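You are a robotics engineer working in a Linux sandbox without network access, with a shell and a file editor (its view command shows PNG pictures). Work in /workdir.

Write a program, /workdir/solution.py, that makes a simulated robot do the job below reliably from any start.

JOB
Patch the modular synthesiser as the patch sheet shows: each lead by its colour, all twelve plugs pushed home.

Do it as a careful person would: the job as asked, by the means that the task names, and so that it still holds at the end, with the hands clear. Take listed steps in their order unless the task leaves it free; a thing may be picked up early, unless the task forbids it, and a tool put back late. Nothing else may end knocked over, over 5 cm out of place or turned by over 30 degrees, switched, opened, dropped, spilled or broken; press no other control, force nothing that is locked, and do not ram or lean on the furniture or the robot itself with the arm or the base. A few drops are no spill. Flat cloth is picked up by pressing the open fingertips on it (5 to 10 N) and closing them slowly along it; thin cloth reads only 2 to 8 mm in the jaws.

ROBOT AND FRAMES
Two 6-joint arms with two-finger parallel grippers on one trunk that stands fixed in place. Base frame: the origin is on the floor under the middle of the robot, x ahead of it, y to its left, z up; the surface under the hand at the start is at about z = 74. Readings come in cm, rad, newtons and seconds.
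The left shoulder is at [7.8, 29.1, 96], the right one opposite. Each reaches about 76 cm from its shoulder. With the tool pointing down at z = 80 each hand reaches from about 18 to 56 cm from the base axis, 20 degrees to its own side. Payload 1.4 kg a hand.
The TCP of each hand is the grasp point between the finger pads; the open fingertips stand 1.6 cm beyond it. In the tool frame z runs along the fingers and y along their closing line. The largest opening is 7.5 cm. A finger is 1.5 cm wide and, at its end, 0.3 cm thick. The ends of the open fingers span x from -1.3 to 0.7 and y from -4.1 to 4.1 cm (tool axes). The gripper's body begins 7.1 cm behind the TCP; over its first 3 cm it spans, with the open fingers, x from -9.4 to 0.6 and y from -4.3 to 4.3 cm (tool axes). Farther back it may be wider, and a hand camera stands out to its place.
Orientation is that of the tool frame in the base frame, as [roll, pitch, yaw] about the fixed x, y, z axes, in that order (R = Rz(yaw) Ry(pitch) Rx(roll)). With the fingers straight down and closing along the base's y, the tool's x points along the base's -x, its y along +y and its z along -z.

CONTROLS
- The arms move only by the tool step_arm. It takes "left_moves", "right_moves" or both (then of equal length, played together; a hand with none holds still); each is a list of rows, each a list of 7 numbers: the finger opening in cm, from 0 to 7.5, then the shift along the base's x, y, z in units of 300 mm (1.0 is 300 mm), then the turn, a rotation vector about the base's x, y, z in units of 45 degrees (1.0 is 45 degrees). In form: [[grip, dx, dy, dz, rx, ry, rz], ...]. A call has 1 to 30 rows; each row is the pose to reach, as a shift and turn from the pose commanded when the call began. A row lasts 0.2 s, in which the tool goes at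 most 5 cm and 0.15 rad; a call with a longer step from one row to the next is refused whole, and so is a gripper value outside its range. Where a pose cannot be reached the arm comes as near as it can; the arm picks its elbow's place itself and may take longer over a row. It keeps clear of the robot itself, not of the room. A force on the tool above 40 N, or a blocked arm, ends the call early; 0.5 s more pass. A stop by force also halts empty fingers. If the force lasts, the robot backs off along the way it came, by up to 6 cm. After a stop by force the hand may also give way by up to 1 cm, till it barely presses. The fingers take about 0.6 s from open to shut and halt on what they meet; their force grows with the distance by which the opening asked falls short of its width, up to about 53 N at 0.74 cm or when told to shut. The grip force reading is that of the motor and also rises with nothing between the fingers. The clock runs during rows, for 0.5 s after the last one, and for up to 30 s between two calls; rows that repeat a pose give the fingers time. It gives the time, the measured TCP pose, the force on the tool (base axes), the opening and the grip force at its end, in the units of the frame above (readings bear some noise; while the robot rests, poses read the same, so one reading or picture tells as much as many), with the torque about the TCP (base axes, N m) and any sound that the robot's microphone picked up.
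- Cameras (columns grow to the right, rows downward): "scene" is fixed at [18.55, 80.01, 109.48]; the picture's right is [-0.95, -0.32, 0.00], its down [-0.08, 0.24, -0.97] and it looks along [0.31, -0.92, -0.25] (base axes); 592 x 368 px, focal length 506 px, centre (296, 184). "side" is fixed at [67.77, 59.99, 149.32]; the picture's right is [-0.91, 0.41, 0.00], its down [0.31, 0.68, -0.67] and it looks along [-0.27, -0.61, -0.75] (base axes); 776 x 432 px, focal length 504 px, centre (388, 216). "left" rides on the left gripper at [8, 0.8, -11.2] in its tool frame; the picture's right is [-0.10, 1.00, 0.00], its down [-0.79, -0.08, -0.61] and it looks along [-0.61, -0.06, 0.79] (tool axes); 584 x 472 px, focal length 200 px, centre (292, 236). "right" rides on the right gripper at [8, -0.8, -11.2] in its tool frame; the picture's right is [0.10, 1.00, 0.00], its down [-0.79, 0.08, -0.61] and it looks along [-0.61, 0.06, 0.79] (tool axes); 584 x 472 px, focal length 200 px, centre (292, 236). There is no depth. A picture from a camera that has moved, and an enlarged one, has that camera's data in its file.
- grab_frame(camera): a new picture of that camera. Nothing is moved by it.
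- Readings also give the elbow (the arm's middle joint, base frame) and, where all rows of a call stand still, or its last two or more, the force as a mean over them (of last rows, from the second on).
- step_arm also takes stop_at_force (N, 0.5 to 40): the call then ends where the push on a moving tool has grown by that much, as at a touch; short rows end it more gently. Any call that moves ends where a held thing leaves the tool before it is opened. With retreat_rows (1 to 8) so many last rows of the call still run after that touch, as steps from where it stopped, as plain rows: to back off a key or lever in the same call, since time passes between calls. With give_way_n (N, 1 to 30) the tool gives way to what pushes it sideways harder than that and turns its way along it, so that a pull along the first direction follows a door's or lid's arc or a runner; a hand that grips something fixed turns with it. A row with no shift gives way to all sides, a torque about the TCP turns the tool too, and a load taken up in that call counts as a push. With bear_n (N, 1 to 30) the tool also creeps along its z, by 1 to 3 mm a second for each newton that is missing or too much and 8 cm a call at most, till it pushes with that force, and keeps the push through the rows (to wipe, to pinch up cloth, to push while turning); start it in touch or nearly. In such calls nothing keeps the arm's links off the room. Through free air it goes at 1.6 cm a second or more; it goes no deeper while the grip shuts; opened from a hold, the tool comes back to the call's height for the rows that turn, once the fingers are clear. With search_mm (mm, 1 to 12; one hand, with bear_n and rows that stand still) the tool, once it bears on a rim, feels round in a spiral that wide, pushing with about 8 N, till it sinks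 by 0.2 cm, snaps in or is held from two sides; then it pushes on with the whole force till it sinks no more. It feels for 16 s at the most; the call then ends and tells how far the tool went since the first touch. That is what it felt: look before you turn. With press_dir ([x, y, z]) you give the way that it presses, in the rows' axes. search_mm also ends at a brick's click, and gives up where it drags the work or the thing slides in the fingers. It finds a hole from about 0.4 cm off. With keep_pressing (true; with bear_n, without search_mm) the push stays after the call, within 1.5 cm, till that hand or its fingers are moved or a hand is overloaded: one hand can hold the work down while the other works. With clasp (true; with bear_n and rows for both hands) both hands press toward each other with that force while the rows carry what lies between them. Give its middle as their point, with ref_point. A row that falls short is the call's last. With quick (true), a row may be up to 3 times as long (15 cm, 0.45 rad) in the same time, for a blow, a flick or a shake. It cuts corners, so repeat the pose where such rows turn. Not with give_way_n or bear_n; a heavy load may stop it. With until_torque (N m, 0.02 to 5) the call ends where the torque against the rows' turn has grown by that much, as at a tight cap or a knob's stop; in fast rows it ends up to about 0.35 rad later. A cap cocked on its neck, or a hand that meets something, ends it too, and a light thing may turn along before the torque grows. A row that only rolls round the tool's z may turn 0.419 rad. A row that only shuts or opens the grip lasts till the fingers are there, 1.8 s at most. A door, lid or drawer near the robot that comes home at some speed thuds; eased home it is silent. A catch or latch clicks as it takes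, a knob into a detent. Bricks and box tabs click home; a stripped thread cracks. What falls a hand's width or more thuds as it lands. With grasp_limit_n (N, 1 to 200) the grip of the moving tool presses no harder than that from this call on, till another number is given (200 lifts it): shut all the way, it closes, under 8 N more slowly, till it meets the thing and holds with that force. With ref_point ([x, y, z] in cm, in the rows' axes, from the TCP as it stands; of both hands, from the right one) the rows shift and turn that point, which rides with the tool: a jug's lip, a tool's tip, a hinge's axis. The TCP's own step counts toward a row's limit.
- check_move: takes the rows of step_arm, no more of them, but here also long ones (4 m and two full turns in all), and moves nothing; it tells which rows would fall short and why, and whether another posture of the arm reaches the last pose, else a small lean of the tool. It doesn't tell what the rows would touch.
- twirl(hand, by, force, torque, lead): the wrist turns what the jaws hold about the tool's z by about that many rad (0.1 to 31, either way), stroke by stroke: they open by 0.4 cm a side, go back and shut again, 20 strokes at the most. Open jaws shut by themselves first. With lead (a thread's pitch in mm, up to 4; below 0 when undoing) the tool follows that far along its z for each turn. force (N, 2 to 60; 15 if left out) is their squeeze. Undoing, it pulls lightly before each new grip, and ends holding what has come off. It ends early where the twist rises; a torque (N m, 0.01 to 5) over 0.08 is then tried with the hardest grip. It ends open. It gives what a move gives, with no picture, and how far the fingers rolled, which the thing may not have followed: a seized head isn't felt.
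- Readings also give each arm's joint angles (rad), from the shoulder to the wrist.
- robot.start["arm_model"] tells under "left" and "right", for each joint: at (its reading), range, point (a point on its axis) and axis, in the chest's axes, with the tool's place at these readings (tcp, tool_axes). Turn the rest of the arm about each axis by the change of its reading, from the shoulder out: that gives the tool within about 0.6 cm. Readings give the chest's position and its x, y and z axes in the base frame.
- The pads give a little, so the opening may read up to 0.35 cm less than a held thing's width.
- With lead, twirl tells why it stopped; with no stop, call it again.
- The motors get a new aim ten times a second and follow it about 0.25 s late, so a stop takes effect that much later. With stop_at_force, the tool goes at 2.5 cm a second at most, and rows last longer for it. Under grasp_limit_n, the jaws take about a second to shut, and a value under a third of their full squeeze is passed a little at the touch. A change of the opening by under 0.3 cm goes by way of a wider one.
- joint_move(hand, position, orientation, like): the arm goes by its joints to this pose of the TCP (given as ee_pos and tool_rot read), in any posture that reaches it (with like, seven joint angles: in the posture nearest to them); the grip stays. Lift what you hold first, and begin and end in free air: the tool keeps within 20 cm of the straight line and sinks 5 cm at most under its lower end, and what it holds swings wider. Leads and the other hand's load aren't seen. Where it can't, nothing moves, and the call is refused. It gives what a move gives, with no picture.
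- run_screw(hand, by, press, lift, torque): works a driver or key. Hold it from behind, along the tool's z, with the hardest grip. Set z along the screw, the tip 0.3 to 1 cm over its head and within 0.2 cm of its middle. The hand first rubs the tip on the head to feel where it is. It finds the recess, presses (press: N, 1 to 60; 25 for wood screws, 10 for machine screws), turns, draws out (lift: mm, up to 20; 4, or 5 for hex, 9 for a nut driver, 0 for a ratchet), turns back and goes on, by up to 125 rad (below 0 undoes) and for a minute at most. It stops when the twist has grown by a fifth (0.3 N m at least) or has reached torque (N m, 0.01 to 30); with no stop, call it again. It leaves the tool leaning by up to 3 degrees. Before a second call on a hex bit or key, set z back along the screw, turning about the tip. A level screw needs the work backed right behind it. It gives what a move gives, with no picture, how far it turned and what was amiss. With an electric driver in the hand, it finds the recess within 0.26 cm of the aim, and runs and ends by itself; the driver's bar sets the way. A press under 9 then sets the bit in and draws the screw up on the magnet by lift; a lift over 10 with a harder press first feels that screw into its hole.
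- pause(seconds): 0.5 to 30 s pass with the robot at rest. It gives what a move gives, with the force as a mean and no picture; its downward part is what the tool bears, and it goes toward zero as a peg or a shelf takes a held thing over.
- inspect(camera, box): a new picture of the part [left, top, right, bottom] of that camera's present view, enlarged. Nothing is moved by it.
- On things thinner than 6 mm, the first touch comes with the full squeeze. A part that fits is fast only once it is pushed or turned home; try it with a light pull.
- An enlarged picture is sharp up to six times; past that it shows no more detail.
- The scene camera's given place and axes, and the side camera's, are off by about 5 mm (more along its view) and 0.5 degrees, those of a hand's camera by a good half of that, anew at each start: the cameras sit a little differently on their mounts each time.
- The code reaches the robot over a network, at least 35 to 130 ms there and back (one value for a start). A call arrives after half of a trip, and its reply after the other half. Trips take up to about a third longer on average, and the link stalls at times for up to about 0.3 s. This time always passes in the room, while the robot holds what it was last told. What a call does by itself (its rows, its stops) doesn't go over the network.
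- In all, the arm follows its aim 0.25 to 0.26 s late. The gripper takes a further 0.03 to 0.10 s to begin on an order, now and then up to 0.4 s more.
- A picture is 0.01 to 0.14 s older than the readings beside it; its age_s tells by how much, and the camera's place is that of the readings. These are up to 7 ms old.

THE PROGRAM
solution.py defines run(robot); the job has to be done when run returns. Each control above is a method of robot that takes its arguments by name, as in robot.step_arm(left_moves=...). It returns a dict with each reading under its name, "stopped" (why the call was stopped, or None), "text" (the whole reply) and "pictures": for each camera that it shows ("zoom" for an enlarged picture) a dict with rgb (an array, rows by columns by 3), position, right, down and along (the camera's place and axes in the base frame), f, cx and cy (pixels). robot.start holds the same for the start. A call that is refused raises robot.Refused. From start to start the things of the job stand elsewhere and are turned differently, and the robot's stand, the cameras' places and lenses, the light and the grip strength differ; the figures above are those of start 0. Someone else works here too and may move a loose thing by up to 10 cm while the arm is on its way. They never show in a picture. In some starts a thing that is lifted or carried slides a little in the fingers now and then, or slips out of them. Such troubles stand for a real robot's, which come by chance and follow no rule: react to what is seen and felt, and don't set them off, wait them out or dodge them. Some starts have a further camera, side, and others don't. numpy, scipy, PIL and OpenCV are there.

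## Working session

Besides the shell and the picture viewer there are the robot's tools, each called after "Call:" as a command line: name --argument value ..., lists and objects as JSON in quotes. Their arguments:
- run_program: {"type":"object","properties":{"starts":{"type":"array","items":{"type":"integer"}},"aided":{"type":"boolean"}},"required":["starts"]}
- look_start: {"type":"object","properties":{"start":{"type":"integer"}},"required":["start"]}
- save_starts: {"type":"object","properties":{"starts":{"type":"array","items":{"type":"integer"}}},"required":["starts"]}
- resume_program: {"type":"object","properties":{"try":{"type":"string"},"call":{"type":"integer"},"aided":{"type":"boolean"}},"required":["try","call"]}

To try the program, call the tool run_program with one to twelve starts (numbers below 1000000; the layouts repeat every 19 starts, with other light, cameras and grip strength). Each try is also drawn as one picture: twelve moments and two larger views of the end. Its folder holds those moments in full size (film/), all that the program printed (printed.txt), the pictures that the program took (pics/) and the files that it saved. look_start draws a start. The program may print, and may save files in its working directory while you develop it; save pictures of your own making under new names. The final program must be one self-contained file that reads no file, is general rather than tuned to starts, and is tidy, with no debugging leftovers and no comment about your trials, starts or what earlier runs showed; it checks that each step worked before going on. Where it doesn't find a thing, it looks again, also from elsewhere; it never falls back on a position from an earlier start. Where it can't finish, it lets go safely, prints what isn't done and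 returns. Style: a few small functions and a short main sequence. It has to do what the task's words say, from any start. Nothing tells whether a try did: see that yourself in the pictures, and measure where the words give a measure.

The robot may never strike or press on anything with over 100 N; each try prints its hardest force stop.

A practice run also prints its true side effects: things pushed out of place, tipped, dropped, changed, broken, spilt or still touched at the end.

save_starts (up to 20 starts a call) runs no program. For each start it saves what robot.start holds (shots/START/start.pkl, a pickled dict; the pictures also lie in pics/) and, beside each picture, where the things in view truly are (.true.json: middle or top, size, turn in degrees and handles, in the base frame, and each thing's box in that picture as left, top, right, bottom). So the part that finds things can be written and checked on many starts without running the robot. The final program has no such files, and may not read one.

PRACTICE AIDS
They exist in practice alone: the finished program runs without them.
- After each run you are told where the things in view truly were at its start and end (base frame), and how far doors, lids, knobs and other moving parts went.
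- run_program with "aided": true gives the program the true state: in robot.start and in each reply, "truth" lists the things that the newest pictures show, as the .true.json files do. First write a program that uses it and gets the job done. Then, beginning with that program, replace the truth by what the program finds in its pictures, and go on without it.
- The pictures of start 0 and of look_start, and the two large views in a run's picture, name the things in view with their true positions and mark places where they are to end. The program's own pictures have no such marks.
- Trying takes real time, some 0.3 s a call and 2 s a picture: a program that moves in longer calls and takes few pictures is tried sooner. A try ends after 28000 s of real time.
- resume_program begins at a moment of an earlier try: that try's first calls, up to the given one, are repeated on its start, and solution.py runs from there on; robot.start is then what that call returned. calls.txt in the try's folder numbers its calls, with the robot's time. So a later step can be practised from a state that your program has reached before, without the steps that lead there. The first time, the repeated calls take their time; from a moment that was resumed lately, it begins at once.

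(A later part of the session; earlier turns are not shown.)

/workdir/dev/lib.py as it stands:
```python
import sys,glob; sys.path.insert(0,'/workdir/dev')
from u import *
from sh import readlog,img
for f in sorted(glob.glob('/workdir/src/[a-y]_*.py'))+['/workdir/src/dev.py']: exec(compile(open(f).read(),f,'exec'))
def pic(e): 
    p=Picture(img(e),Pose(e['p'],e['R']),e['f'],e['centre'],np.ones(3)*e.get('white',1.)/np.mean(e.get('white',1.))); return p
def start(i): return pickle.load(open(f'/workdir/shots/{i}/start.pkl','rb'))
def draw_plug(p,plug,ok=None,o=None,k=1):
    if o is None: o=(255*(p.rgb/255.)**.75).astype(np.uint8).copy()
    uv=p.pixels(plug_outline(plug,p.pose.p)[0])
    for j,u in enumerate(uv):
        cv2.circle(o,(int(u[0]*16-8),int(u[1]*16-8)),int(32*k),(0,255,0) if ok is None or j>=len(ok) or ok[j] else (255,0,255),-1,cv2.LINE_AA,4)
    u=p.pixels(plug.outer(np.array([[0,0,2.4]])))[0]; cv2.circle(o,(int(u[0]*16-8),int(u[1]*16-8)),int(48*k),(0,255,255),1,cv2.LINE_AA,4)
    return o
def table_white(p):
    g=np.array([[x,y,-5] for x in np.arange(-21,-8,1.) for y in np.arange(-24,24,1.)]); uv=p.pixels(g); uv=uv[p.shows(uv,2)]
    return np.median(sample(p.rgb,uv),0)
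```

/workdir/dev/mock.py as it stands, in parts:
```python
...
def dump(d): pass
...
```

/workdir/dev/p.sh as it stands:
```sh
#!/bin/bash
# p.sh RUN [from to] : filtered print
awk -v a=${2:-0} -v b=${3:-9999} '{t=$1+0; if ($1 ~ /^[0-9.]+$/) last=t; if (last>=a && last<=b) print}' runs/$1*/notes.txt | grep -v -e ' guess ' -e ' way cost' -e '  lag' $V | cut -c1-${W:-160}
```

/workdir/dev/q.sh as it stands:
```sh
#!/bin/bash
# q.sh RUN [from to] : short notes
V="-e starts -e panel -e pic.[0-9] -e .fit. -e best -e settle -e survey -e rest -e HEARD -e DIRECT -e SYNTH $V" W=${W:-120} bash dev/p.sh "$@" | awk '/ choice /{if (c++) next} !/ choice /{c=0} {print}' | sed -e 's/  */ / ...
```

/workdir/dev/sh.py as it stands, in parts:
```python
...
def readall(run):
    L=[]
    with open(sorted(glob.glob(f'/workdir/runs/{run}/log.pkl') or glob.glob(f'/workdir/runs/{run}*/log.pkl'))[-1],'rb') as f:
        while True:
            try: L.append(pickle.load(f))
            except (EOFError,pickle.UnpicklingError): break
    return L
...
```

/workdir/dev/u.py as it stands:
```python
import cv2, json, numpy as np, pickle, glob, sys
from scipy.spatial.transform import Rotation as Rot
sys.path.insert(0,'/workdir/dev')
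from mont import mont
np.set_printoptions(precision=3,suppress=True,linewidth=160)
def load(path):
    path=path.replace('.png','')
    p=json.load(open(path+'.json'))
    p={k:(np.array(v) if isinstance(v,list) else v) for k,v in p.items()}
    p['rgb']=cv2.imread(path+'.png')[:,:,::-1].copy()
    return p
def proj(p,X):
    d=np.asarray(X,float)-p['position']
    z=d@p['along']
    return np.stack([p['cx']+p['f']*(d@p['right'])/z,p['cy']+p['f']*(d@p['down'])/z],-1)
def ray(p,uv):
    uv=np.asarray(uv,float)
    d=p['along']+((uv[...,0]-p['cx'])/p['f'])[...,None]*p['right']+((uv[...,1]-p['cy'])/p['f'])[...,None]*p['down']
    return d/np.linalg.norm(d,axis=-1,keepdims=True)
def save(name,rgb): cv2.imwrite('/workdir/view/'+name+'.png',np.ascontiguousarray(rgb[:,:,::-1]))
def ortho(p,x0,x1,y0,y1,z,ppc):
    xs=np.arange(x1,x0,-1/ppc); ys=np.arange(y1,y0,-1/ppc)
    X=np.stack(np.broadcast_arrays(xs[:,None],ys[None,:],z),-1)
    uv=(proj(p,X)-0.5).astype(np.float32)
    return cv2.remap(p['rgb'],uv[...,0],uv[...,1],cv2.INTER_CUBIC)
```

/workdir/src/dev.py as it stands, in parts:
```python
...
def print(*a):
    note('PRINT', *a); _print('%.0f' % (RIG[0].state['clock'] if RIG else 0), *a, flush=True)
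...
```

Call:
run_program --starts '[21,22,23,24,25,27,28,29,30,32,34,38]' --aided true

```text
start 21: the program ran to its end; ended at 314 s after 252 calls; force stops 0; side effects: none; picture: runs/014_start21/film.png
truly, at the start (base frame, cm): red patch lead middle [33.9, 19.8, 74.3]; red plug middle [24.5, 29.1, 74.6], turned 46.0 degrees; red plug middle [43.2, 10.5, 74.6], turned -135.0 degrees; yellow patch lead middle [32.3, 27.0, 74.3]; yellow plug middle [21.1, 38.7, 74.6], turned -136.0 degrees; yellow plug middle [43.6, 15.4, 74.6], turned 44.0 degrees; blue patch lead middle [34.9, 29.1, 74.3]; blue plug middle [22.1, 42.1, 74.6], turned -135.0 degrees; blue plug middle [47.9, 16.3, 74.6], turned 45.0 degrees; green patch lead middle [54.6, 51.8, 74.3]; green plug middle [44.6, 61.8, 74.6], turned 45.0 degrees; green plug middle [64.6, 41.7, 74.6], turned -135.0 degrees; purple patch lead middle [37.5, 30.8, 74.3]; purple plug middle [23.9, 44.4, 74.6], turned -136.0 degrees; purple plug middle [51.1, 17.3, 74.6], turned 46.0 degrees; orange patch lead middle [54.0, 48.2, 74.3]
truly, at the end (base frame, cm): red patch lead middle [33.9, 19.8, 74.3]; red plug middle [24.5, 29.1, 74.6], turned 46.0 degrees; red plug middle [43.2, 10.5, 74.6], turned -135.0 degrees; yellow patch lead middle [32.3, 27.0, 74.3]; yellow plug middle [21.1, 38.7, 74.6], turned -136.0 degrees; yellow plug middle [43.6, 15.4, 74.6], turned 44.0 degrees; blue patch lead middle [34.9, 29.1, 74.3]; blue plug middle [22.1, 42.1, 74.6], turned -135.0 degrees; blue plug middle [47.9, 16.3, 74.6], turned 45.0 degrees; green patch lead middle [54.6, 51.8, 74.3]; green plug middle [44.6, 61.8, 74.6], turned 45.0 degrees; green plug middle [64.6, 41.7, 74.6], turned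 -135.0 degrees; purple patch lead middle [50.0, 31.1, 89.0]; purple plug middle [42.2, 38.4, 80.0], turned 44.0 degrees; purple plug middle [56.0, 22.6, 80.0], turned -169.0 degrees; orange patch lead middle [54.0, 48.2, 74.3]

start 22: the program ran to its end; ended at 315 s after 220 calls; force stops 0; side effects: none; picture: runs/014_start22/film.png
truly, at the start (base frame, cm): red patch lead middle [28.6, -10.2, 74.3]; red plug middle [28.5, 3.0, 74.6], turned 0.0 degrees; red plug middle [28.5, -23.4, 74.6], turned 180.0 degrees; yellow patch lead middle [31.3, -6.5, 74.3]; yellow plug middle [30.7, 9.7, 74.6], turned -178.0 degrees; yellow plug middle [32.1, -22.7, 74.6], turned 3.0 degrees; blue patch lead middle [35.3, -9.1, 74.3]; blue plug middle [35.4, 9.1, 74.6], turned 180.0 degrees; blue plug middle [35.4, -27.3, 74.6], turned 0.0 degrees; green patch lead middle [66.3, -11.9, 74.3]; green plug middle [66.7, 2.3, 74.6], turned -2.0 degrees; green plug middle [65.7, -26.1, 74.6], turned 178.0 degrees; purple patch lead middle [40.8, -11.1, 74.3]; purple plug middle [41.8, 8.1, 74.6], turned 176.0 degrees; purple plug middle [39.9, -30.3, 74.6], turned -2.0 degrees; orange patch lead middle [62.6, -5.6, 74.3]
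truly, at the end (base frame, cm): red patch lead middle [51.0, 6.2, 86.9]; red plug middle [50.4, 9.6, 80.0], turned 6.0 degrees; red plug middle [50.4, 6.1, 80.0], turned 94.0 degrees; yellow patch lead middle [31.5, -6.4, 74.3]; yellow plug middle [30.6, 9.7, 74.6], turned 178.0 degrees; yellow plug middle [32.0, -22.6, 74.6], turned 13.0 degrees; blue patch lead middle [35.5, -9.1, 74.3]; blue plug middle [35.4, 9.1, 74.6], turned 166.0 degrees; blue plug middle [35.3, -27.3, 74.6], turned 54.0 degrees; green patch lead middle [66.3, -11.9, 74.3]; green plug middle [66.7, 2.3, 74.6], turned -2.0 degrees; green plug middle [65.7, -26.1, 74.6], turned 178.0 degrees; purple patch lead middle [40.8, -11.1, 74.3]; purple plug middle [41.8, 8.1, 74.6], turned 176.0 degrees; purple plug middle [39.9, -30.3, 74.6], turned -2.0 degrees; orange patch lead middle [62.6, -5.6, 74.3]

start 23: the program crashed; ended at 82 s after 61 calls; force stops 1, the hardest at 40 N; side effects: sy case is still touched; sy blue b is still touched; picture: runs/014_start23/film.png
truly, at the start (base frame, cm): red patch lead middle [28.0, -1.0, 74.3]; red plug middle [28.3, 12.2, 74.6], turned -1.0 degrees; red plug middle [27.5, -14.2, 74.6], turned 178.0 degrees; yellow patch lead middle [31.7, 7.8, 74.3]; yellow plug middle [31.2, 24.0, 74.6], turned -179.0 degrees; yellow plug middle [32.2, -8.4, 74.6], turned 2.0 degrees; blue patch lead middle [33.9, -0.2, 74.3]; blue plug middle [35.1, 17.9, 74.6], turned 176.0 degrees; blue plug middle [32.8, -18.4, 74.6], turned -3.0 degrees; green patch lead middle [66.5, -6.4, 74.3]; green plug middle [65.7, 7.8, 74.6], turned 3.0 degrees; green plug middle [67.2, -20.6, 74.6], turned -177.0 degrees; purple patch lead middle [37.2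, -1.8, 74.3]; purple plug middle [38.5, 17.3, 74.6], turned 175.0 degrees; purple plug middle [36.0, -21.0, 74.6], turned -3.0 degrees; orange patch lead middle [62.3, 0.9, 74.3]
truly, at the end (base frame, cm): red patch lead middle [28.0, -1.0, 74.3]; red plug middle [28.3, 12.2, 74.6], turned -1.0 degrees; red plug middle [27.5, -14.2, 74.6], turned 178.0 degrees; yellow patch lead middle [31.7, 7.8, 74.3]; yellow plug middle [31.2, 24.0, 74.6], turned -179.0 degrees; yellow plug middle [32.2, -8.4, 74.6], turned 2.0 degrees; blue patch lead middle [49.9, -0.7, 85.9]; blue plug middle [50.4, 10.1, 80.0], turned -2.0 degrees; blue plug middle [44.5, -10.9, 76.1], turned 144.0 degrees; green patch lead middle [66.5, -6.4, 74.3]; green plug middle [65.7, 7.8, 74.6], turned 3.0 degrees; green plug middle [67.2, -20.6, 74.6], turned -177.0 degrees; purple patch lead middle [37.3, -2.0, 74.3]; purple plug middle [38.5, 17.2, 74.6], turned 169.0 degrees; purple plug middle [35.9, -21.1, 74.6], turned 1.0 degrees; orange patch lead middle [62.3, 0.9, 74.3]
Traceback (most recent call last):
  File "solution.py", line 1555, in run
    home = hover_over(grip, colour, jack)
  File "solution.py", line 1286, in hover_over
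    go(arm, tool.shifted(max(4.5, height - arm.camera(tool).p[2]) * Z), tether=tether(rig, colour))
    ~~^^^^^^^^^^^^^^^^^^^^^^^^^^^^^^^^^^^^^^^^^^^^^^^^^^^^^^^^^^^^^^^^^^^^^^^^^^^^^^^^^^^^^^^^^^^^^
  File "solution.py", line 1066, in go
    arm.follow(plan_way(arm, goal, **limits), hold=2)
    ~~~~~~~~~~^^^^^^^^^^^^^^^^^^^^^^^^^^^^^^^^^^^^^^^
  File "solution.py", line 696, in follow
    raise Trouble(f"the {self.hand} arm was stopped on its way")
<run_path>.Trouble: the left arm was stopped on its way

start 24: the program crashed; ended at 11 s after 10 calls; force stops 0; side effects: none; picture: runs/014_start24/film.png
truly, at the start (base frame, cm): red patch lead middle [33.0, -2.0, 74.3]; red plug middle [33.1, 11.2, 74.6], turned 0.0 degrees; red plug middle [32.8, -15.2, 74.6], turned 179.0 degrees; yellow patch lead middle [36.0, 1.4, 74.3]; yellow plug middle [35.9, 17.6, 74.6], turned -179.0 degrees; yellow plug middle [36.4, -14.8, 74.6], turned 1.0 degrees; blue patch lead middle [38.6, -4.7, 74.3]; blue plug middle [39.7, 13.5, 74.6], turned 176.0 degrees; blue plug middle [37.7, -22.9, 74.6], turned -3.0 degrees; green patch lead middle [65.1, -11.6, 74.5]; green plug middle [67.9, -25.5, 74.6], turned -171.0 degrees; purple patch lead middle [42.8, -7.5, 74.3]; purple plug middle [42.7, 11.7, 74.6], turned 179.0 degrees; purple plug middle [42.9, -26.7, 74.6], turned 1.0 degrees; orange patch lead middle [65.0, 3.0, 74.3]; orange plug middle [66.3, 16.1, 74.6], turned -5.0 degrees
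truly, at the end (base frame, cm): red patch lead middle [33.0, -2.0, 74.3]; red plug middle [33.1, 11.2, 74.6], turned 0.0 degrees; red plug middle [32.8, -15.2, 74.6], turned 179.0 degrees; yellow patch lead middle [36.0, 1.4, 74.3]; yellow plug middle [35.9, 17.6, 74.6], turned -179.0 degrees; yellow plug middle [36.4, -14.8, 74.6], turned 1.0 degrees; blue patch lead middle [38.6, -4.7, 74.3]; blue plug middle [39.7, 13.5, 74.6], turned 176.0 degrees; blue plug middle [37.7, -22.9, 74.6], turned -3.0 degrees; green patch lead middle [65.1, -11.6, 74.5]; green plug middle [67.9, -25.5, 74.6], turned -171.0 degrees; purple patch lead middle [42.8, -7.5, 74.3]; purple plug middle [42.7, 11.7, 74.6], turned 179.0 degrees; purple plug middle [42.9, -26.7, 74.6], turned 1.0 degrees; orange patch lead middle [65.0, 3.0, 74.3]; orange plug middle [66.3, 16.1, 74.6], turned -5.0 degrees
Traceback (most recent call last):
  File "solution.py", line 1527, in run
    if not rig.jacks_of(colour): attempt(plug_in, rig, colour, colour)
                                 ~~~~~~~^^^^^^^^^^^^^^^^^^^^^^^^^^^^^^
  File "solution.py", line 1417, in attempt
    step(rig, *arguments)
    ~~~~^^^^^^^^^^^^^^^^^
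  File "solution.py", line 1394, in plug_in
    grip, jack = pick_up(rig, colour)
                 ~~~~~~~^^^^^^^^^^^^^
  File "solution.py", line 1231, in pick_up
    plugs = find_loose_plugs(rig, colour)
  File "solution.py", line 1131, in find_loose_plugs
    arm, picture = survey(rig, targets, eye, rig.arms)
                   ~~~~~~^^^^^^^^^^^^^^^^^^^^^^^^^^^^^
  File "solution.py", line 1080, in survey
    views = [(arm, *plan_view(arm, targets, eye)) for arm in arms]
                    ~~~~~~~~~^^^^^^^^^^^^^^^^^^^
  File "solution.py", line 862, in plan_view
    toward = arm.rig.synth.outer(eye[None])[0] - SHOULDERS[arm.hand]
             ^^^^^^^^^^^^^^^^^^^
AttributeError: 'NoneType' object has no attribute 'outer'

start 25: the program ran to its end; ended at 328 s after 243 calls; force stops 0; side effects: none; picture: runs/014_start25/film.png
truly, at the start (base frame, cm): red patch lead middle [33.9, -13.9, 74.3]; red plug middle [33.7, -0.7, 74.6], turned 1.0 degrees; red plug middle [33.9, -27.1, 74.6], turned 180.0 degrees; yellow patch lead middle [37.3, -7.0, 74.3]; yellow plug middle [37.4, 9.2, 74.6], turned 180.0 degrees; yellow plug middle [37.4, -23.2, 74.6], turned 0.0 degrees; blue patch lead middle [40.3, -9.1, 74.3]; blue plug middle [40.4, 9.1, 74.6], turned 180.0 degrees; blue plug middle [40.4, -27.3, 74.6], turned 0.0 degrees; green patch lead middle [72.3, -17.6, 74.3]; green plug middle [71.4, -3.4, 74.6], turned 4.0 degrees; green plug middle [72.9, -31.8, 74.6], turned -177.0 degrees; purple patch lead middle [43.3, -9.7, 74.3]; purple plug middle [43.3, 9.5, 74.6], turned 179.0 degrees; purple plug middle [43.3, -28.9, 74.6], turned 1.0 degrees; orange patch lead middle [67.9, -11.2, 74.3]
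truly, at the end (base frame, cm): red patch lead middle [33.6, -14.1, 74.3]; red plug middle [32.7, -0.9, 74.6], turned 11.0 degrees; red plug middle [34.1, -27.3, 74.6], turned 176.0 degrees; yellow patch lead middle [37.4, -6.8, 74.3]; yellow plug middle [37.3, 9.4, 74.6], turned 174.0 degrees; yellow plug middle [37.3, -23.0, 74.6], turned 27.0 degrees; blue patch lead middle [40.3, -9.1, 74.3]; blue plug middle [40.3, 9.1, 74.6], turned 176.0 degrees; blue plug middle [40.3, -27.3, 74.6], turned 4.0 degrees; green patch lead middle [72.3, -17.6, 74.3]; green plug middle [71.4, -3.4, 74.6], turned 4.0 degrees; green plug middle [72.9, -31.8, 74.6], turned -177.0 degrees; purple patch lead middle [50.4, -15.5, 88.9]; purple plug middle [50.4, -5.8, 80.0], turned 25.0 degrees; purple plug middle [48.6, -26.8, 80.1], turned 177.0 degrees; orange patch lead middle [67.9, -11.2, 74.3]

start 27: the program crashed; ended at 78 s after 57 calls; force stops 0; side effects: sy red a is still touched; picture: runs/014_start27/film.png
truly, at the start (base frame, cm): red patch lead middle [34.4, -4.2, 74.3]; red plug middle [34.5, 9.0, 74.6], turned 0.0 degrees; red plug middle [34.2, -17.4, 74.6], turned 179.0 degrees; yellow patch lead middle [37.3, -7.0, 74.3]; yellow plug middle [37.4, 9.2, 74.6], turned 180.0 degrees; yellow plug middle [37.4, -23.2, 74.6], turned 0.0 degrees; blue patch lead middle [40.3, -9.1, 74.3]; blue plug middle [40.4, 9.1, 74.6], turned 180.0 degrees; blue plug middle [40.4, -27.3, 74.6], turned 0.0 degrees; green patch lead middle [71.8, -5.8, 74.3]; green plug middle [72.5, 8.3, 74.6], turned -3.0 degrees; green plug middle [70.9, -20.0, 74.6], turned 176.0 degrees; purple patch lead middle [43.3, -9.7, 74.3]; purple plug middle [43.3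, 9.5, 74.6], turned 179.0 degrees; purple plug middle [43.3, -28.9, 74.6], turned 1.0 degrees; orange patch lead middle [69.0, -13.4, 74.3]
truly, at the end (base frame, cm): red patch lead middle [54.1, 3.8, 88.5]; red plug middle [53.2, 5.6, 82.4], turned 48.0 degrees; red plug middle [53.1, 2.1, 80.0], turned 169.0 degrees; yellow patch lead middle [37.3, -7.0, 74.3]; yellow plug middle [37.4, 9.2, 74.6], turned 178.0 degrees; yellow plug middle [37.3, -23.2, 74.6], turned 4.0 degrees; blue patch lead middle [40.3, -9.1, 74.3]; blue plug middle [40.4, 9.1, 74.6], turned 180.0 degrees; blue plug middle [40.4, -27.3, 74.6], turned 0.0 degrees; green patch lead middle [71.8, -5.8, 74.3]; green plug middle [72.5, 8.3, 74.6], turned -3.0 degrees; green plug middle [70.9, -20.0, 74.6], turned 176.0 degrees; purple patch lead middle [43.3, -9.7, 74.3]; purple plug middle [43.5, 9.5, 74.6], turned 174.0 degrees; purple plug middle [43.3, -28.9, 74.6], turned 4.0 degrees; orange patch lead middle [69.0, -13.4, 74.3]
Traceback (most recent call last):
  File "solution.py", line 1538, in run
    if trial % 3 == 0: home = hover_over(grip, colour, jack)
                              ~~~~~~~~~~^^^^^^^^^^^^^^^^^^^^
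  File "solution.py", line 1304, in hover_over
    raise Trouble(f"the {colour} plug has slipped in the jaws")
<run_path>.Trouble: the red plug has slipped in the jaws

start 28: the program ran to its end; ended at 341 s after 232 calls; force stops 0; side effects: sy purple a is still touched; picture: runs/014_start28/film.png
truly, at the start (base frame, cm): red patch lead middle [33.5, -11.8, 74.3]; red plug middle [34.0, 1.4, 74.6], turned -2.0 degrees; red plug middle [32.8, -25.0, 74.6], turned 177.0 degrees; yellow patch lead middle [36.5, -0.2, 74.3]; yellow plug middle [36.3, 16.0, 74.6], turned -179.0 degrees; yellow plug middle [36.9, -16.4, 74.6], turned 2.0 degrees; blue patch lead middle [40.3, -4.1, 74.3]; blue plug middle [40.4, 14.1, 74.6], turned 180.0 degrees; blue plug middle [40.4, -22.3, 74.6], turned 0.0 degrees; green patch lead middle [69.7, -12.5, 74.3]; green plug middle [69.6, 1.7, 74.6], turned 1.0 degrees; green plug middle [69.7, -26.7, 74.6], turned 180.0 degrees; purple patch lead middle [44.3, -3.1, 74.3]; purple plug middle [45.1, 16.1, 74.6], turned 176.0 degrees; purple plug middle [43.6, -22.2, 74.6], turned -1.0 degrees; orange patch lead middle [67.3, -1.3, 74.3]
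truly, at the end (base frame, cm): red patch lead middle [33.5, -11.8, 74.3]; red plug middle [34.0, 1.4, 74.6], turned -2.0 degrees; red plug middle [32.8, -25.0, 74.6], turned 177.0 degrees; yellow patch lead middle [36.5, -0.2, 74.3]; yellow plug middle [36.3, 16.0, 74.6], turned -179.0 degrees; yellow plug middle [36.9, -16.4, 74.6], turned 2.0 degrees; blue patch lead middle [40.3, -4.1, 74.3]; blue plug middle [40.4, 14.1, 74.6], turned 180.0 degrees; blue plug middle [40.4, -22.3, 74.6], turned 0.0 degrees; green patch lead middle [69.7, -12.5, 74.3]; green plug middle [69.6, 1.7, 74.6], turned 1.0 degrees; green plug middle [69.7, -26.7, 74.6], turned 180.0 degrees; purple patch lead middle [53.0, -9.4, 90.4]; purple plug middle [51.8, 1.0, 83.1], turned 45.0 degrees; purple plug middle [52.3, -20.3, 80.0], turned -169.0 degrees; orange patch lead middle [67.3, -1.3, 74.3]

start 29: the program crashed; ended at 99 s after 74 calls; force stops 0; side effects: sy case is still touched; sy blue b is still touched; picture: runs/014_start29/film.png
truly, at the start (base frame, cm): red patch lead middle [33.9, 9.6, 74.3]; red plug middle [33.7, 22.8, 74.6], turned 1.0 degrees; red plug middle [33.9, -3.6, 74.6], turned 180.0 degrees; yellow patch lead middle [37.3, 8.0, 74.3]; yellow plug middle [37.4, 24.2, 74.6], turned 180.0 degrees; yellow plug middle [37.4, -8.2, 74.6], turned 0.0 degrees; blue patch lead middle [40.3, 5.9, 74.3]; blue plug middle [40.4, 24.1, 74.6], turned 180.0 degrees; blue plug middle [40.4, -12.3, 74.6], turned 0.0 degrees; green patch lead middle [74.5, 11.8, 74.3]; green plug middle [76.0, 25.9, 74.6], turned -6.0 degrees; green plug middle [72.9, -2.3, 74.6], turned 173.0 degrees; purple patch lead middle [43.3, 5.3, 74.3]; purple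 plug middle [43.3, 24.5, 74.6], turned 179.0 degrees; purple plug middle [43.3, -13.9, 74.6], turned 1.0 degrees; orange patch lead middle [66.4, 3.6, 74.3]
truly, at the end (base frame, cm): red patch lead middle [33.9, 9.6, 74.3]; red plug middle [33.7, 22.8, 74.6], turned 1.0 degrees; red plug middle [33.9, -3.6, 74.6], turned 180.0 degrees; yellow patch lead middle [37.3, 8.0, 74.3]; yellow plug middle [37.3, 24.2, 74.6], turned 176.0 degrees; yellow plug middle [37.3, -8.2, 74.6], turned 5.0 degrees; blue patch lead middle [57.7, 3.3, 89.6]; blue plug middle [54.7, 13.4, 80.0], turned -11.0 degrees; blue plug middle [53.7, -4.1, 86.1], turned 7.0 degrees; green patch lead middle [74.5, 11.8, 74.3]; green plug middle [76.0, 25.9, 74.6], turned -6.0 degrees; green plug middle [72.9, -2.3, 74.6], turned 173.0 degrees; purple patch lead middle [43.3, 5.3, 74.3]; purple plug middle [43.3, 24.5, 74.6], turned 174.0 degrees; purple plug middle [43.3, -13.9, 74.6], turned 4.0 degrees; orange patch lead middle [66.4, 3.6, 74.3]
Traceback (most recent call last):
  File "solution.py", line 1555, in run
    home = hover_over(grip, colour, jack)
  File "solution.py", line 1304, in hover_over
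    raise Trouble(f"the {colour} plug has slipped in the jaws")
<run_path>.Trouble: the blue plug has slipped in the jaws

start 30: the program ran to its end; ended at 319 s after 225 calls; force stops 0; side effects: none; picture: runs/014_start30/film.png
truly, at the start (base frame, cm): red patch lead middle [32.5, -15.3, 74.3]; red plug middle [32.4, -2.1, 74.6], turned 0.0 degrees; red plug middle [32.4, -28.5, 74.6], turned 180.0 degrees; yellow patch lead middle [34.8, -10.8, 74.3]; yellow plug middle [34.0, 5.4, 74.6], turned -177.0 degrees; yellow plug middle [34.4, -26.9, 74.6], turned -7.0 degrees; blue patch lead middle [37.8, -17.2, 74.3]; blue plug middle [39.5, 0.9, 74.6], turned 174.0 degrees; blue plug middle [36.2, -35.4, 74.6], turned -8.0 degrees; green patch lead middle [70.3, -12.0, 74.3]; green plug middle [70.2, 2.2, 74.6], turned 0.0 degrees; green plug middle [70.2, -26.2, 74.6], turned 180.0 degrees; purple patch lead middle [41.9, -11.4, 74.3]; purple plug middle [42.2, 7.8, 74.6], turned 178.0 degrees; purple plug middle [41.7, -30.6, 74.6], turned 0.0 degrees; orange patch lead middle [67.3, -14.1, 74.3]
truly, at the end (base frame, cm): red patch lead middle [32.5, -15.3, 74.3]; red plug middle [32.5, -2.1, 74.6], turned 4.0 degrees; red plug middle [32.5, -28.5, 74.6], turned 177.0 degrees; yellow patch lead middle [34.7, -10.6, 74.3]; yellow plug middle [33.9, 5.5, 74.6], turned -179.0 degrees; yellow plug middle [34.3, -26.8, 74.6], turned -2.0 degrees; blue patch lead middle [37.9, -17.2, 74.3]; blue plug middle [39.4, 1.0, 74.6], turned 12.0 degrees; blue plug middle [36.1, -35.3, 74.6], turned 144.0 degrees; green patch lead middle [70.3, -12.0, 74.3]; green plug middle [70.2, 2.2, 74.6], turned 0.0 degrees; green plug middle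 [70.2, -26.2, 74.6], turned 180.0 degrees; purple patch lead middle [51.1, -22.7, 88.9]; purple plug middle [51.3, -13.0, 80.0], turned 12.0 degrees; purple plug middle [48.9, -33.9, 80.0], turned 174.0 degrees; orange patch lead middle [67.3, -14.1, 74.3]

start 32: the program ran to its end; ended at 331 s after 255 calls; force stops 0; side effects: none; picture: runs/014_start32/film.png
truly, at the start (base frame, cm): red patch lead middle [29.9, 24.9, 74.3]; red plug middle [20.9, 34.6, 74.6], turned 43.0 degrees; red plug middle [38.8, 15.1, 74.6], turned -138.0 degrees; yellow patch lead middle [34.9, 24.9, 74.3]; yellow plug middle [23.6, 36.5, 74.6], turned -136.0 degrees; yellow plug middle [46.3, 13.4, 74.6], turned 45.0 degrees; blue patch lead middle [38.5, 25.6, 74.3]; blue plug middle [25.7, 38.5, 74.6], turned -135.0 degrees; blue plug middle [51.4, 12.8, 74.6], turned 45.0 degrees; green patch lead middle [58.2, 48.3, 74.3]; green plug middle [48.1, 58.3, 74.6], turned 45.0 degrees; green plug middle [68.2, 38.2, 74.6], turned -135.0 degrees; purple patch lead middle [41.0, 27.3, 74.3]; purple plug middle [27.5, 40.9, 74.6], turned -136.0 degrees; purple plug middle [54.6, 13.7, 74.6], turned 46.0 degrees; orange patch lead middle [60.5, 40.8, 74.3]
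truly, at the end (base frame, cm): red patch lead middle [29.9, 24.9, 74.3]; red plug middle [20.9, 34.6, 74.6], turned 43.0 degrees; red plug middle [38.8, 15.1, 74.6], turned -138.0 degrees; yellow patch lead middle [34.9, 24.9, 74.3]; yellow plug middle [23.6, 36.5, 74.6], turned -136.0 degrees; yellow plug middle [46.3, 13.4, 74.6], turned 45.0 degrees; blue patch lead middle [50.9, 32.7, 89.0]; blue plug middle [43.4, 38.3, 80.0], turned 46.0 degrees; blue plug middle [56.5, 26.7, 80.0], turned 179.0 degrees; green patch lead middle [58.2, 48.3, 74.3]; green plug middle [48.1, 58.3, 74.6], turned 45.0 degrees; green plug middle [68.2, 38.2, 74.6], turned -135.0 degrees; purple patch lead middle [41.0, 27.3, 74.3]; purple plug middle [27.4, 40.9, 74.6], turned -139.0 degrees; purple plug middle [54.6, 13.7, 74.6], turned 48.0 degrees; orange patch lead middle [60.5, 40.8, 74.3]

start 34: the program ran to its end; ended at 323 s after 243 calls; force stops 0; side effects: none; picture: runs/014_start34/film.png
truly, at the start (base frame, cm): red patch lead middle [33.4, -8.0, 74.3]; red plug middle [33.8, 5.2, 74.6], turned -2.0 degrees; red plug middle [32.8, -21.2, 74.6], turned 178.0 degrees; yellow patch lead middle [36.4, -7.1, 74.3]; yellow plug middle [37.1, 9.1, 74.6], turned 177.0 degrees; yellow plug middle [35.9, -23.3, 74.6], turned -2.0 degrees; blue patch lead middle [40.3, -9.1, 74.3]; blue plug middle [40.4, 9.1, 74.6], turned 180.0 degrees; blue plug middle [40.4, -27.3, 74.6], turned 0.0 degrees; green patch lead middle [71.0, -6.5, 74.3]; green plug middle [70.8, 7.7, 74.6], turned 1.0 degrees; green plug middle [71.1, -20.7, 74.6], turned -180.0 degrees; purple patch lead middle [43.9, -13.9, 74.3]; purple plug middle [43.3, 5.3, 74.6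], turned -180.0 degrees; purple plug middle [44.5, -33.1, 74.6], turned 3.0 degrees; orange patch lead middle [67.6, -6.4, 74.3]
truly, at the end (base frame, cm): red patch lead middle [54.4, 4.6, 87.2]; red plug middle [53.3, 7.8, 80.0], turned 11.0 degrees; red plug middle [53.7, 4.3, 80.5], turned 123.0 degrees; yellow patch lead middle [36.6, -7.1, 74.3]; yellow plug middle [37.0, 9.1, 74.6], turned 173.0 degrees; yellow plug middle [35.8, -23.2, 74.6], turned 11.0 degrees; blue patch lead middle [40.4, -9.1, 74.3]; blue plug middle [40.3, 9.1, 74.6], turned 86.0 degrees; blue plug middle [40.3, -27.3, 74.6], turned 14.0 degrees; green patch lead middle [71.0, -6.5, 74.3]; green plug middle [70.8, 7.7, 74.6], turned 1.0 degrees; green plug middle [71.1, -20.7, 74.6], turned -180.0 degrees; purple patch lead middle [43.9, -13.4, 74.3]; purple plug middle [43.3, 5.9, 74.6], turned 25.0 degrees; purple plug middle [44.5, -32.6, 74.6], turned 89.0 degrees; orange patch lead middle [67.6, -6.4, 74.3]

start 38: the program ran to its end; ended at 314 s after 213 calls; force stops 0; side effects: none; picture: runs/014_start38/film.png
truly, at the start (base frame, cm): red patch lead middle [33.1, 4.4, 74.3]; red plug middle [33.0, 17.6, 74.6], turned 1.0 degrees; red plug middle [33.1, -8.8, 74.6], turned 180.0 degrees; yellow patch lead middle [36.3, -0.7, 74.3]; yellow plug middle [37.4, 15.4, 74.6], turned 176.0 degrees; yellow plug middle [35.4, -16.9, 74.6], turned -3.0 degrees; blue patch lead middle [39.9, 3.8, 74.3]; blue plug middle [39.6, 22.0, 74.6], turned -179.0 degrees; blue plug middle [40.4, -14.4, 74.6], turned 2.0 degrees; green patch lead middle [70.3, 8.0, 74.3]; green plug middle [70.2, 22.2, 74.6], turned 0.0 degrees; green plug middle [70.2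, -6.2, 74.6], turned 180.0 degrees; purple patch lead middle [44.5, 6.1, 74.3]; purple plug middle [44.9, 25.3, 74.6], turned 177.0 degrees; purple plug middle [44.1, -13.0, 74.6], turned 0.0 degrees; orange patch lead middle [65.2, 2.6, 74.3]
truly, at the end (base frame, cm): red patch lead middle [54.6, 20.5, 87.0]; red plug middle [53.9, 23.8, 80.0], turned 13.0 degrees; red plug middle [53.9, 20.2, 80.0], turned 119.0 degrees; yellow patch lead middle [36.5, -0.7, 74.3]; yellow plug middle [37.4, 15.5, 74.6], turned 177.0 degrees; yellow plug middle [35.3, -16.9, 74.6], turned 1.0 degrees; blue patch lead middle [40.3, 3.8, 74.3]; blue plug middle [39.6, 21.9, 74.6], turned 177.0 degrees; blue plug middle [40.3, -14.4, 74.6], turned 27.0 degrees; green patch lead middle [70.3, 8.0, 74.3]; green plug middle [70.2, 22.2, 74.6], turned 0.0 degrees; green plug middle [70.2, -6.2, 74.6], turned 180.0 degrees; purple patch lead middle [44.5, 6.1, 74.3]; purple plug middle [44.9, 25.3, 74.6], turned 177.0 degrees; purple plug middle [44.1, -13.0, 74.6], turned 0.0 degrees; orange patch lead middle [65.2, 2.6, 74.3]
```

```bash
cd /workdir; cat > dev/t54.py <<'EOF'
exec(open('/workdir/dev/lib.py').read())
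from sh import readall
R={}
for d in sorted(glob.glob('/workdir/runs/'+sys.argv[1]+'*')):
    run=d.split('/')[-1]; s=''; cur=None
    if not glob.glob(d+'/log.pkl'): continue
    for e in readall(run):
        k=e.get('kind')
        if k=='trial': cur=dict(e,cyc=[],run=run)
        elif k=='cycle' and cur: cur['cyc'].append(e)
        elif k=='done' and cur:
            cur['ok']=e['ok']; cur['dt']=e['clock']-cur['clock']; R.setdefault(cur['v'],[]).append(cur); s+=' %s%s'%(cur['v'],len(cur['cyc']) if e['ok'] else 'x'); last=cur; cur=None
    print(run,s, s and (last['colour'],last['jack'],last['cyc'][0]['hand']))
for v,T in sorted(R.items()):
    C=[c for t in T for c in t['cyc']]
    print(v,'n',len(T),'ok',sum(t['ok'] for t in T),'first',sum(t['ok'] and len(t['cyc'])==1 for t in T),'cycles',len(C),'time %.1f'%np.mean([t['dt'] for t in T]))
    F=[c for c in C if c['e2'][2]>=.75]; I=[c for c in C if c['e2'][2]<.75]
    print('   e0',np.mean([c['e0'] for c in C],0),np.std([c['e0'] for c in C],0))
    if F: print('   failed e1-bias',np.mean([c['e1']-c['bias']-c['aside'] for c in F],0),np.std([c['e1']-c['bias']-c['aside'] for c in F],0),'h2',np.sort([c['e2'][2] for c in F]))
    print('   in h1',np.percentile([c['e1'][2] for c in I],[0,25,50,75,100]),'h2',np.percentile([c['e2'][2] for c in I],[0,25,50,75,100]))
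pickle.dump(R,open('/tmp/R.pkl','wb'))
EOF
python3 dev/t54.py 014
```

```text
0 014_start21  Ax B1 C1 D1 A1 B1 C1 D2 A1 B1 C1 D1 A1 B1 C1 ('purple', 'AMP LEVEL', 'left')
0 014_start22  A1 B1 C1 D1 A1 B1 C1 D1 A3 B1 C1 D1 A1 B1 C1 D1 A1 B1 C1 D1 ('red', 'OSC PITCH', 'left')
0 014_start23  A1 ('blue', 'FILTER IN', 'left')
0 014_start24  
0 014_start25  D1 A1 B1 C1 D1 A4 B1 C1 D1 Ax B1 C1 D2 ('purple', 'ENV OUT', 'right')
0 014_start27  
0 014_start28  D1 A2 B1 Cx D1 A3 B1 C1 D1 Ax B1 C1 D1 Ax ('purple', 'ENV OUT', 'right')
0 014_start29  C1 ('blue', 'FILTER IN', 'left')
0 014_start30  A3 B1 C1 D1 A1 B1 C1 D1 A1 B1 C1 D1 A5 B1 C1 D1 ('purple', 'ENV OUT', 'right')
0 014_start32  D1 A3 B2 C1 D1 A1 Bx C2 D1 Ax B1 ('blue', 'FILTER IN', 'left')
0 014_start34  C1 D1 A2 B1 Cx D1 A2 B1 C1 D1 A2 B1 C1 ('red', 'OSC PITCH', 'left')
0 014_start38  A1 B1 C1 D1 A1 B1 C1 D2 A1 B2 C1 D1 A2 B1 C1 D1 Ax B1 ('red', 'OSC PITCH', 'left')
0 A n 32 ok 26 first 15 cycles 76 time 13.7
0    e0 [-0.01  0.01  1.79] [0.09 0.1  0.16]
0    failed e1-bias [-0.11  0.01  1.27] [0.06 0.1  0.04] h2 [0.86 0.89 0.97 0.97 0.98 0.99 0.99 1.   1.   1.   1.01 1.01 1.02 1.02 1.02 1.02 1.03 1.03 1.04 1.05 1.05 1.05 1.05 1.05 1.06 1.06 1.06 1.07 1.07 1.08 1.08 1.09 1.09 1.09 1.1  1.1  1.1
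 1.11 1.11 1.12 1.12 1.12 1.12 1.12 1.12 1.13 1.13 1.14 1.14 1.19]
0    in h1 [0.83 1.01 1.15 1.21 1.37] h2 [0.25 0.36 0.4  0.48 0.73]
0 B n 30 ok 29 first 27 cycles 35 time 7.1
0    e0 [-0.01  0.01  1.77] [0.09 0.08 0.15]
0    failed e1-bias [ 0.17 -0.04  1.26] [0.08 0.09 0.01] h2 [0.98 1.05 1.08 1.08 1.09 1.09]
0    in h1 [0.47 0.58 0.63 0.83 1.05] h2 [0.1  0.17 0.23 0.29 0.46]
0 C n 30 ok 28 first 27 cycles 35 time 9.7
0    e0 [-0.01 -0.    1.79] [0.07 0.08 0.12]
0    failed e1-bias [ 0.27 -0.04  1.31] [0.23 0.06 0.08] h2 [0.93 0.95 0.98 0.99 1.02 1.07 1.07]
0    in h1 [0.47 0.58 0.65 0.78 1.12] h2 [0.1  0.15 0.25 0.3  0.35]
0 D n 30 ok 30 first 27 cycles 33 time 9.0
0    e0 [ 0.   -0.02  1.8 ] [0.08 0.08 0.1 ]
0    failed e1-bias [ 0.31 -0.03  1.31] [0.07 0.14 0.06] h2 [1.02 1.08 1.1 ]
0    in h1 [0.48 0.54 0.61 0.67 0.97] h2 [0.   0.16 0.2  0.23 0.38]
```

```bash
cd /workdir; cat runs/014_start24/notes.txt | cut -c1-150; for s in 23 27 29; do echo "## $s"; V="-e short" bash dev/q.sh 014_start$s | tail -22 | cut -c1-150; done
```

```text
   3.0    short [ -9.02  10.21 -13.97   8.22 -13.51  -4.29] slack [ 4.4 12.9  8.4  5.4  7.4  5.9]
   6.0    short [  3.85   5.53 -13.22   3.09   1.06   2.2 ] slack [ 4.42 12.9   8.4   6.46  8.16  6.17]
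   6.0 pic 0 scene  real 9
   6.0 panel 39 420 11 210 doubt 6.2 [ 1.11 -0.49 -1.58] [ 1.52 -1.67 -0.26]
   6.0 pic 1 scene  real 11
   6.0 panel 45 420 7 213 doubt 6.2 [ -1.07  -0.89 -11.49] [11.93  1.8  -4.07]
   6.0 pic 2 scene  real 13
   6.0 panel 29 420 6 236 doubt 6.3 [-0.75 -0.3  -2.48] [ 1.22  2.85 -0.48]
   6.0 pic 3 side  real 18
   6.0 panel 36 498 18 215 doubt 8.0 [ 1.04  1.26 -1.33] [-0.85 -3.39 -1.47]
   6.0 pic 4 side  real 20
   6.0 panel 28 500 10 204 doubt 7.9 [0.03 2.11 0.96] [ 3.23 -0.13 -0.23]
   6.0 pic 5 side  real 23
   6.0 panel 40 499 16 228 doubt 8.0 [-0.35  1.94 -1.22] [0.9  0.63 1.79]
## 23
 13.9 choice 7.2 l phi59 tilt0 skew0 e0.56 aside-0.02 gap0.78 fault0.00 m6.0 OSC PULSE [-14.78 17.41 -4.44]
 21.8 close blue [-14.8 17.35 -4.45] [0.12 0.99 -0.] | err [-0. 0.24 -0.05] tilt 90/90
 27.3 width 1.09
 34.4 in hand blue [-0.51 9.11 4.86] [0.01 0.03 -1.] | err [0.09 0.24 -0.04] tilt 2/3
 36.3 from side blue [-0.33 8.76 3.17] [-0.07 0.01 -1.] | err [-0.01 0.3 -0.03] tilt 4/2
 36.3 held phi 61 gap 1.91 [-0.35 -0.05 -0.38]
 44.0 CYCLE 0 [0.17 -0.04 1.93] [-0.06 0.09 0.58] [-0.33 -0.17 0.27]
 46.0 STOP  5 (left hand): blocked
 46.0 pushed [0.1 0.08 -0.06] [4.2, 0.0, -2.9] 1
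 50.2 SEATED OSC PULSE blue [0. 8.75 1.] [-0. 0. -1.] | err [-0.08 0.22 0.] tilt 0/1
 54.9 found blue [-15.49 -13.73 -4.04] [-0.74 -0.62 -0.25] | err [0.1 0.16 0.16] tilt 75/75
 54.9 choice 7.2 l phi66 tilt-7 skew0 e0.71 aside0.01 gap0.75 fault0.00 m6.0 FILTER IN [-15.49 -13.73 -4.04]
 58.0 UNLOCATED
 58.0 close blue [-15.63 -13.81 -4.14] [-0.71 -0.62 -0.35] | err [-0.03 0.07 0.06] tilt 70/75
 63.2 width 1.08
 69.5 in hand blue [0.03 -8.3 5.72] [-0.1 0.02 -0.99] | err [0.33 0.27 0.02] tilt 6/10
 71.2 from side blue [-0.16 -9. 3.46] [-0.08 0. -1.] | err [-0.04 0.08 0.06] tilt 5/4
 71.2 held phi 76 gap -0.11 [-0.46 -0.04 -0.16]
 75.3 CYCLE 0 [-0.15 0.01 1.77] [-0.01 0.1 1.07] [-0.26 -0.12 0.38]
 75.3 TRIAL A True [0.12 -0. 0.] 4.1 [-0.14 -0.13 0.38]
 77.0 STUCK [-0.08 -0.16 1.]
 81.6 STOP  10 (left hand): the force on the tool passed its limit at 40 N (the readings are from after t
## 27
 12.1 found red [-17.99 -8.11 -4.48] [0.04 -1. -0.] | err [0.04 -0.06 -0.08] tilt 90/90
 12.1 found red [-18.94 18.36 -4.55] [-0.04 1. -0.] | err [-0.12 0.02 -0.15] tilt 90/90
 12.1 choice 6.2 r phi58 tilt0 skew0 e0.51 aside0.00 gap0.76 fault0.00 m5.8 OSC PITCH [-17.99 -8.11 -4.48]
 18.5 close red [-18.04 -8.1 -4.47] [0.04 -1. -0.] | err [-0.02 -0.05 -0.07] tilt 90/90
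 22.9 width 1.07
 29.0 in hand red [-0.77 12.03 4.86] [-0.06 -0.02 -1.] | err [-0.23 0.04 -0.04] tilt 4/1
 31.8 from side red [0.27 12.37 3.76] [-0.01 -0. -1.] | err [-0.08 -0.05 0.06] tilt 0/3
 31.8 held phi 61 gap 1.50 [-0.23 -0.14 0.05]
 39.3 CYCLE 0 [-0.03 -0.06 1.61] [-0.22 0.12 0.62] [-0.47 0.34 0.22]
 41.6 STOP  6 (right hand): blocked
 41.6 pushed [0.19 -0.09 0.05] [0.7, 0.2, 0.7] 1
 45.8 SEATED OSC PITCH red [0. 12.25 1.] [-0. -0. -1.] | err [-0.06 0.04 0.] tilt 0/1
 49.5 found red [-9.86 22.73 -4.18] [-0.97 -0.2 -0.12] | err [0.02 0.12 -0.28] tilt 83/65
 49.5 choice 4.7 l phi68 tilt-32 skew0 e0.53 aside-0.25 gap0.65 fault0.00 m4.7 SEQ PITCH [-9.86 22.73 -4.18]
 63.9 close red [-9.86 22.4 -4.14] [-0.8 -0.19 -0.57] | err [0.02 -0.21 -0.24] tilt 55/65
 63.9 choice 7.1 l phi67 tilt-10 skew0 e0.71 aside0.01 gap0.70 fault0.00 m5.9 SEQ PITCH [-9.86 22.4 -4.14]
 67.2 close red [-9.69 22.51 -4.23] [-0.77 -0.09 -0.63] | err [0.19 -0.1 -0.33] tilt 51/65
 71.8 width 1.06
 76.3 in hand red [-0.29 15.96 5.55] [-0.2 0.02 -0.98] | err [0.11 0.07 0.05] tilt 12/16
 78.3 from side red [-0.09 15.66 3.64] [-0.03 0. -1.] | err [-0.11 -0.06 0.14] tilt 2/4
 78.3 held phi 81 gap -0.85 [-0.82 0.03 -0.49]
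## 29
 34.6 held phi 61 gap 1.80 [-0.14 0.07 -0.27]
 43.6 CYCLE 0 [-0. 0.05 1.74] [0. 0.02 0.67] [-0.19 -0.12 0.25]
 45.9 STOP  6 (left hand): blocked
 45.9 pushed [-0.04 -0.05 0.02] [-1.3, 1.1, 3.2] 1
 50.1 SEATED OSC PULSE blue [0. 8.75 1.] [-0. 0. -1.] | err [0.21 0.72 0.] tilt 0/1
 54.0 found blue [-11.39 -16.87 -4.38] [-0.66 -0.75 -0.] | err [0.3 0.62 -0.18] tilt 90/73
 54.0 choice 3.9 l phi107 tilt-3 skew0 e0.56 aside-0.01 gap2.05 fault0.00 m4.5 None [-11.39 -16.87 -4.38]
 59.5 UNLOCATED
 59.5 close blue [-11.35 -16.82 -3.73] [-0.48 -0.81 -0.33] | err [0.34 0.67 0.47] tilt 71/73
 59.5 choice 7.3 l phi68 tilt0 skew0 e0.75 aside0.01 gap0.70 fault0.00 m6.1 FILTER IN [-11.35 -16.82 -3.73]
 62.5 UNLOCATED
 62.5 close blue [-11.43 -16.79 -3.72] [-0.48 -0.81 -0.33] | err [0.26 0.7 0.48] tilt 71/73
 70.7 width 1.04
 77.2 in hand blue [-0.09 -8.72 5.67] [-0.17 0.01 -0.99] | err [0.27 0.73 -0.03] tilt 10/13
 79.1 from side blue [-0.09 -8.52 2.99] [-0.04 0.01 -1.] | err [0.28 0.73 -0.01] tilt 2/3
 79.1 held phi 79 gap -0.29 [-0.19 0.12 -0.64]
 86.9 CYCLE 0 [0.04 -0.01 1.61] [0.5 0.04 0.95] [0.25 -0.15 0.33]
 86.9 TRIAL C True [-0.26 -0.01 0.] 7.8 [-0.01 -0.16 0.33]
 88.9 STUCK [0.16 -0.13 0.96]
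 96.2 in hand blue [0.1 -8.61 9.18] [0. 0. -1.] | err [0.26 0.82 -0.02] tilt 0/1
 99.1 from side blue [0.46 -8.83 6.93] [-0.02 -0.02 -1.] | err [0.11 0.66 -0.17] tilt 1/1
 99.1 held phi 80 gap -5.47 [-0.22 0.18 -0.62]
```

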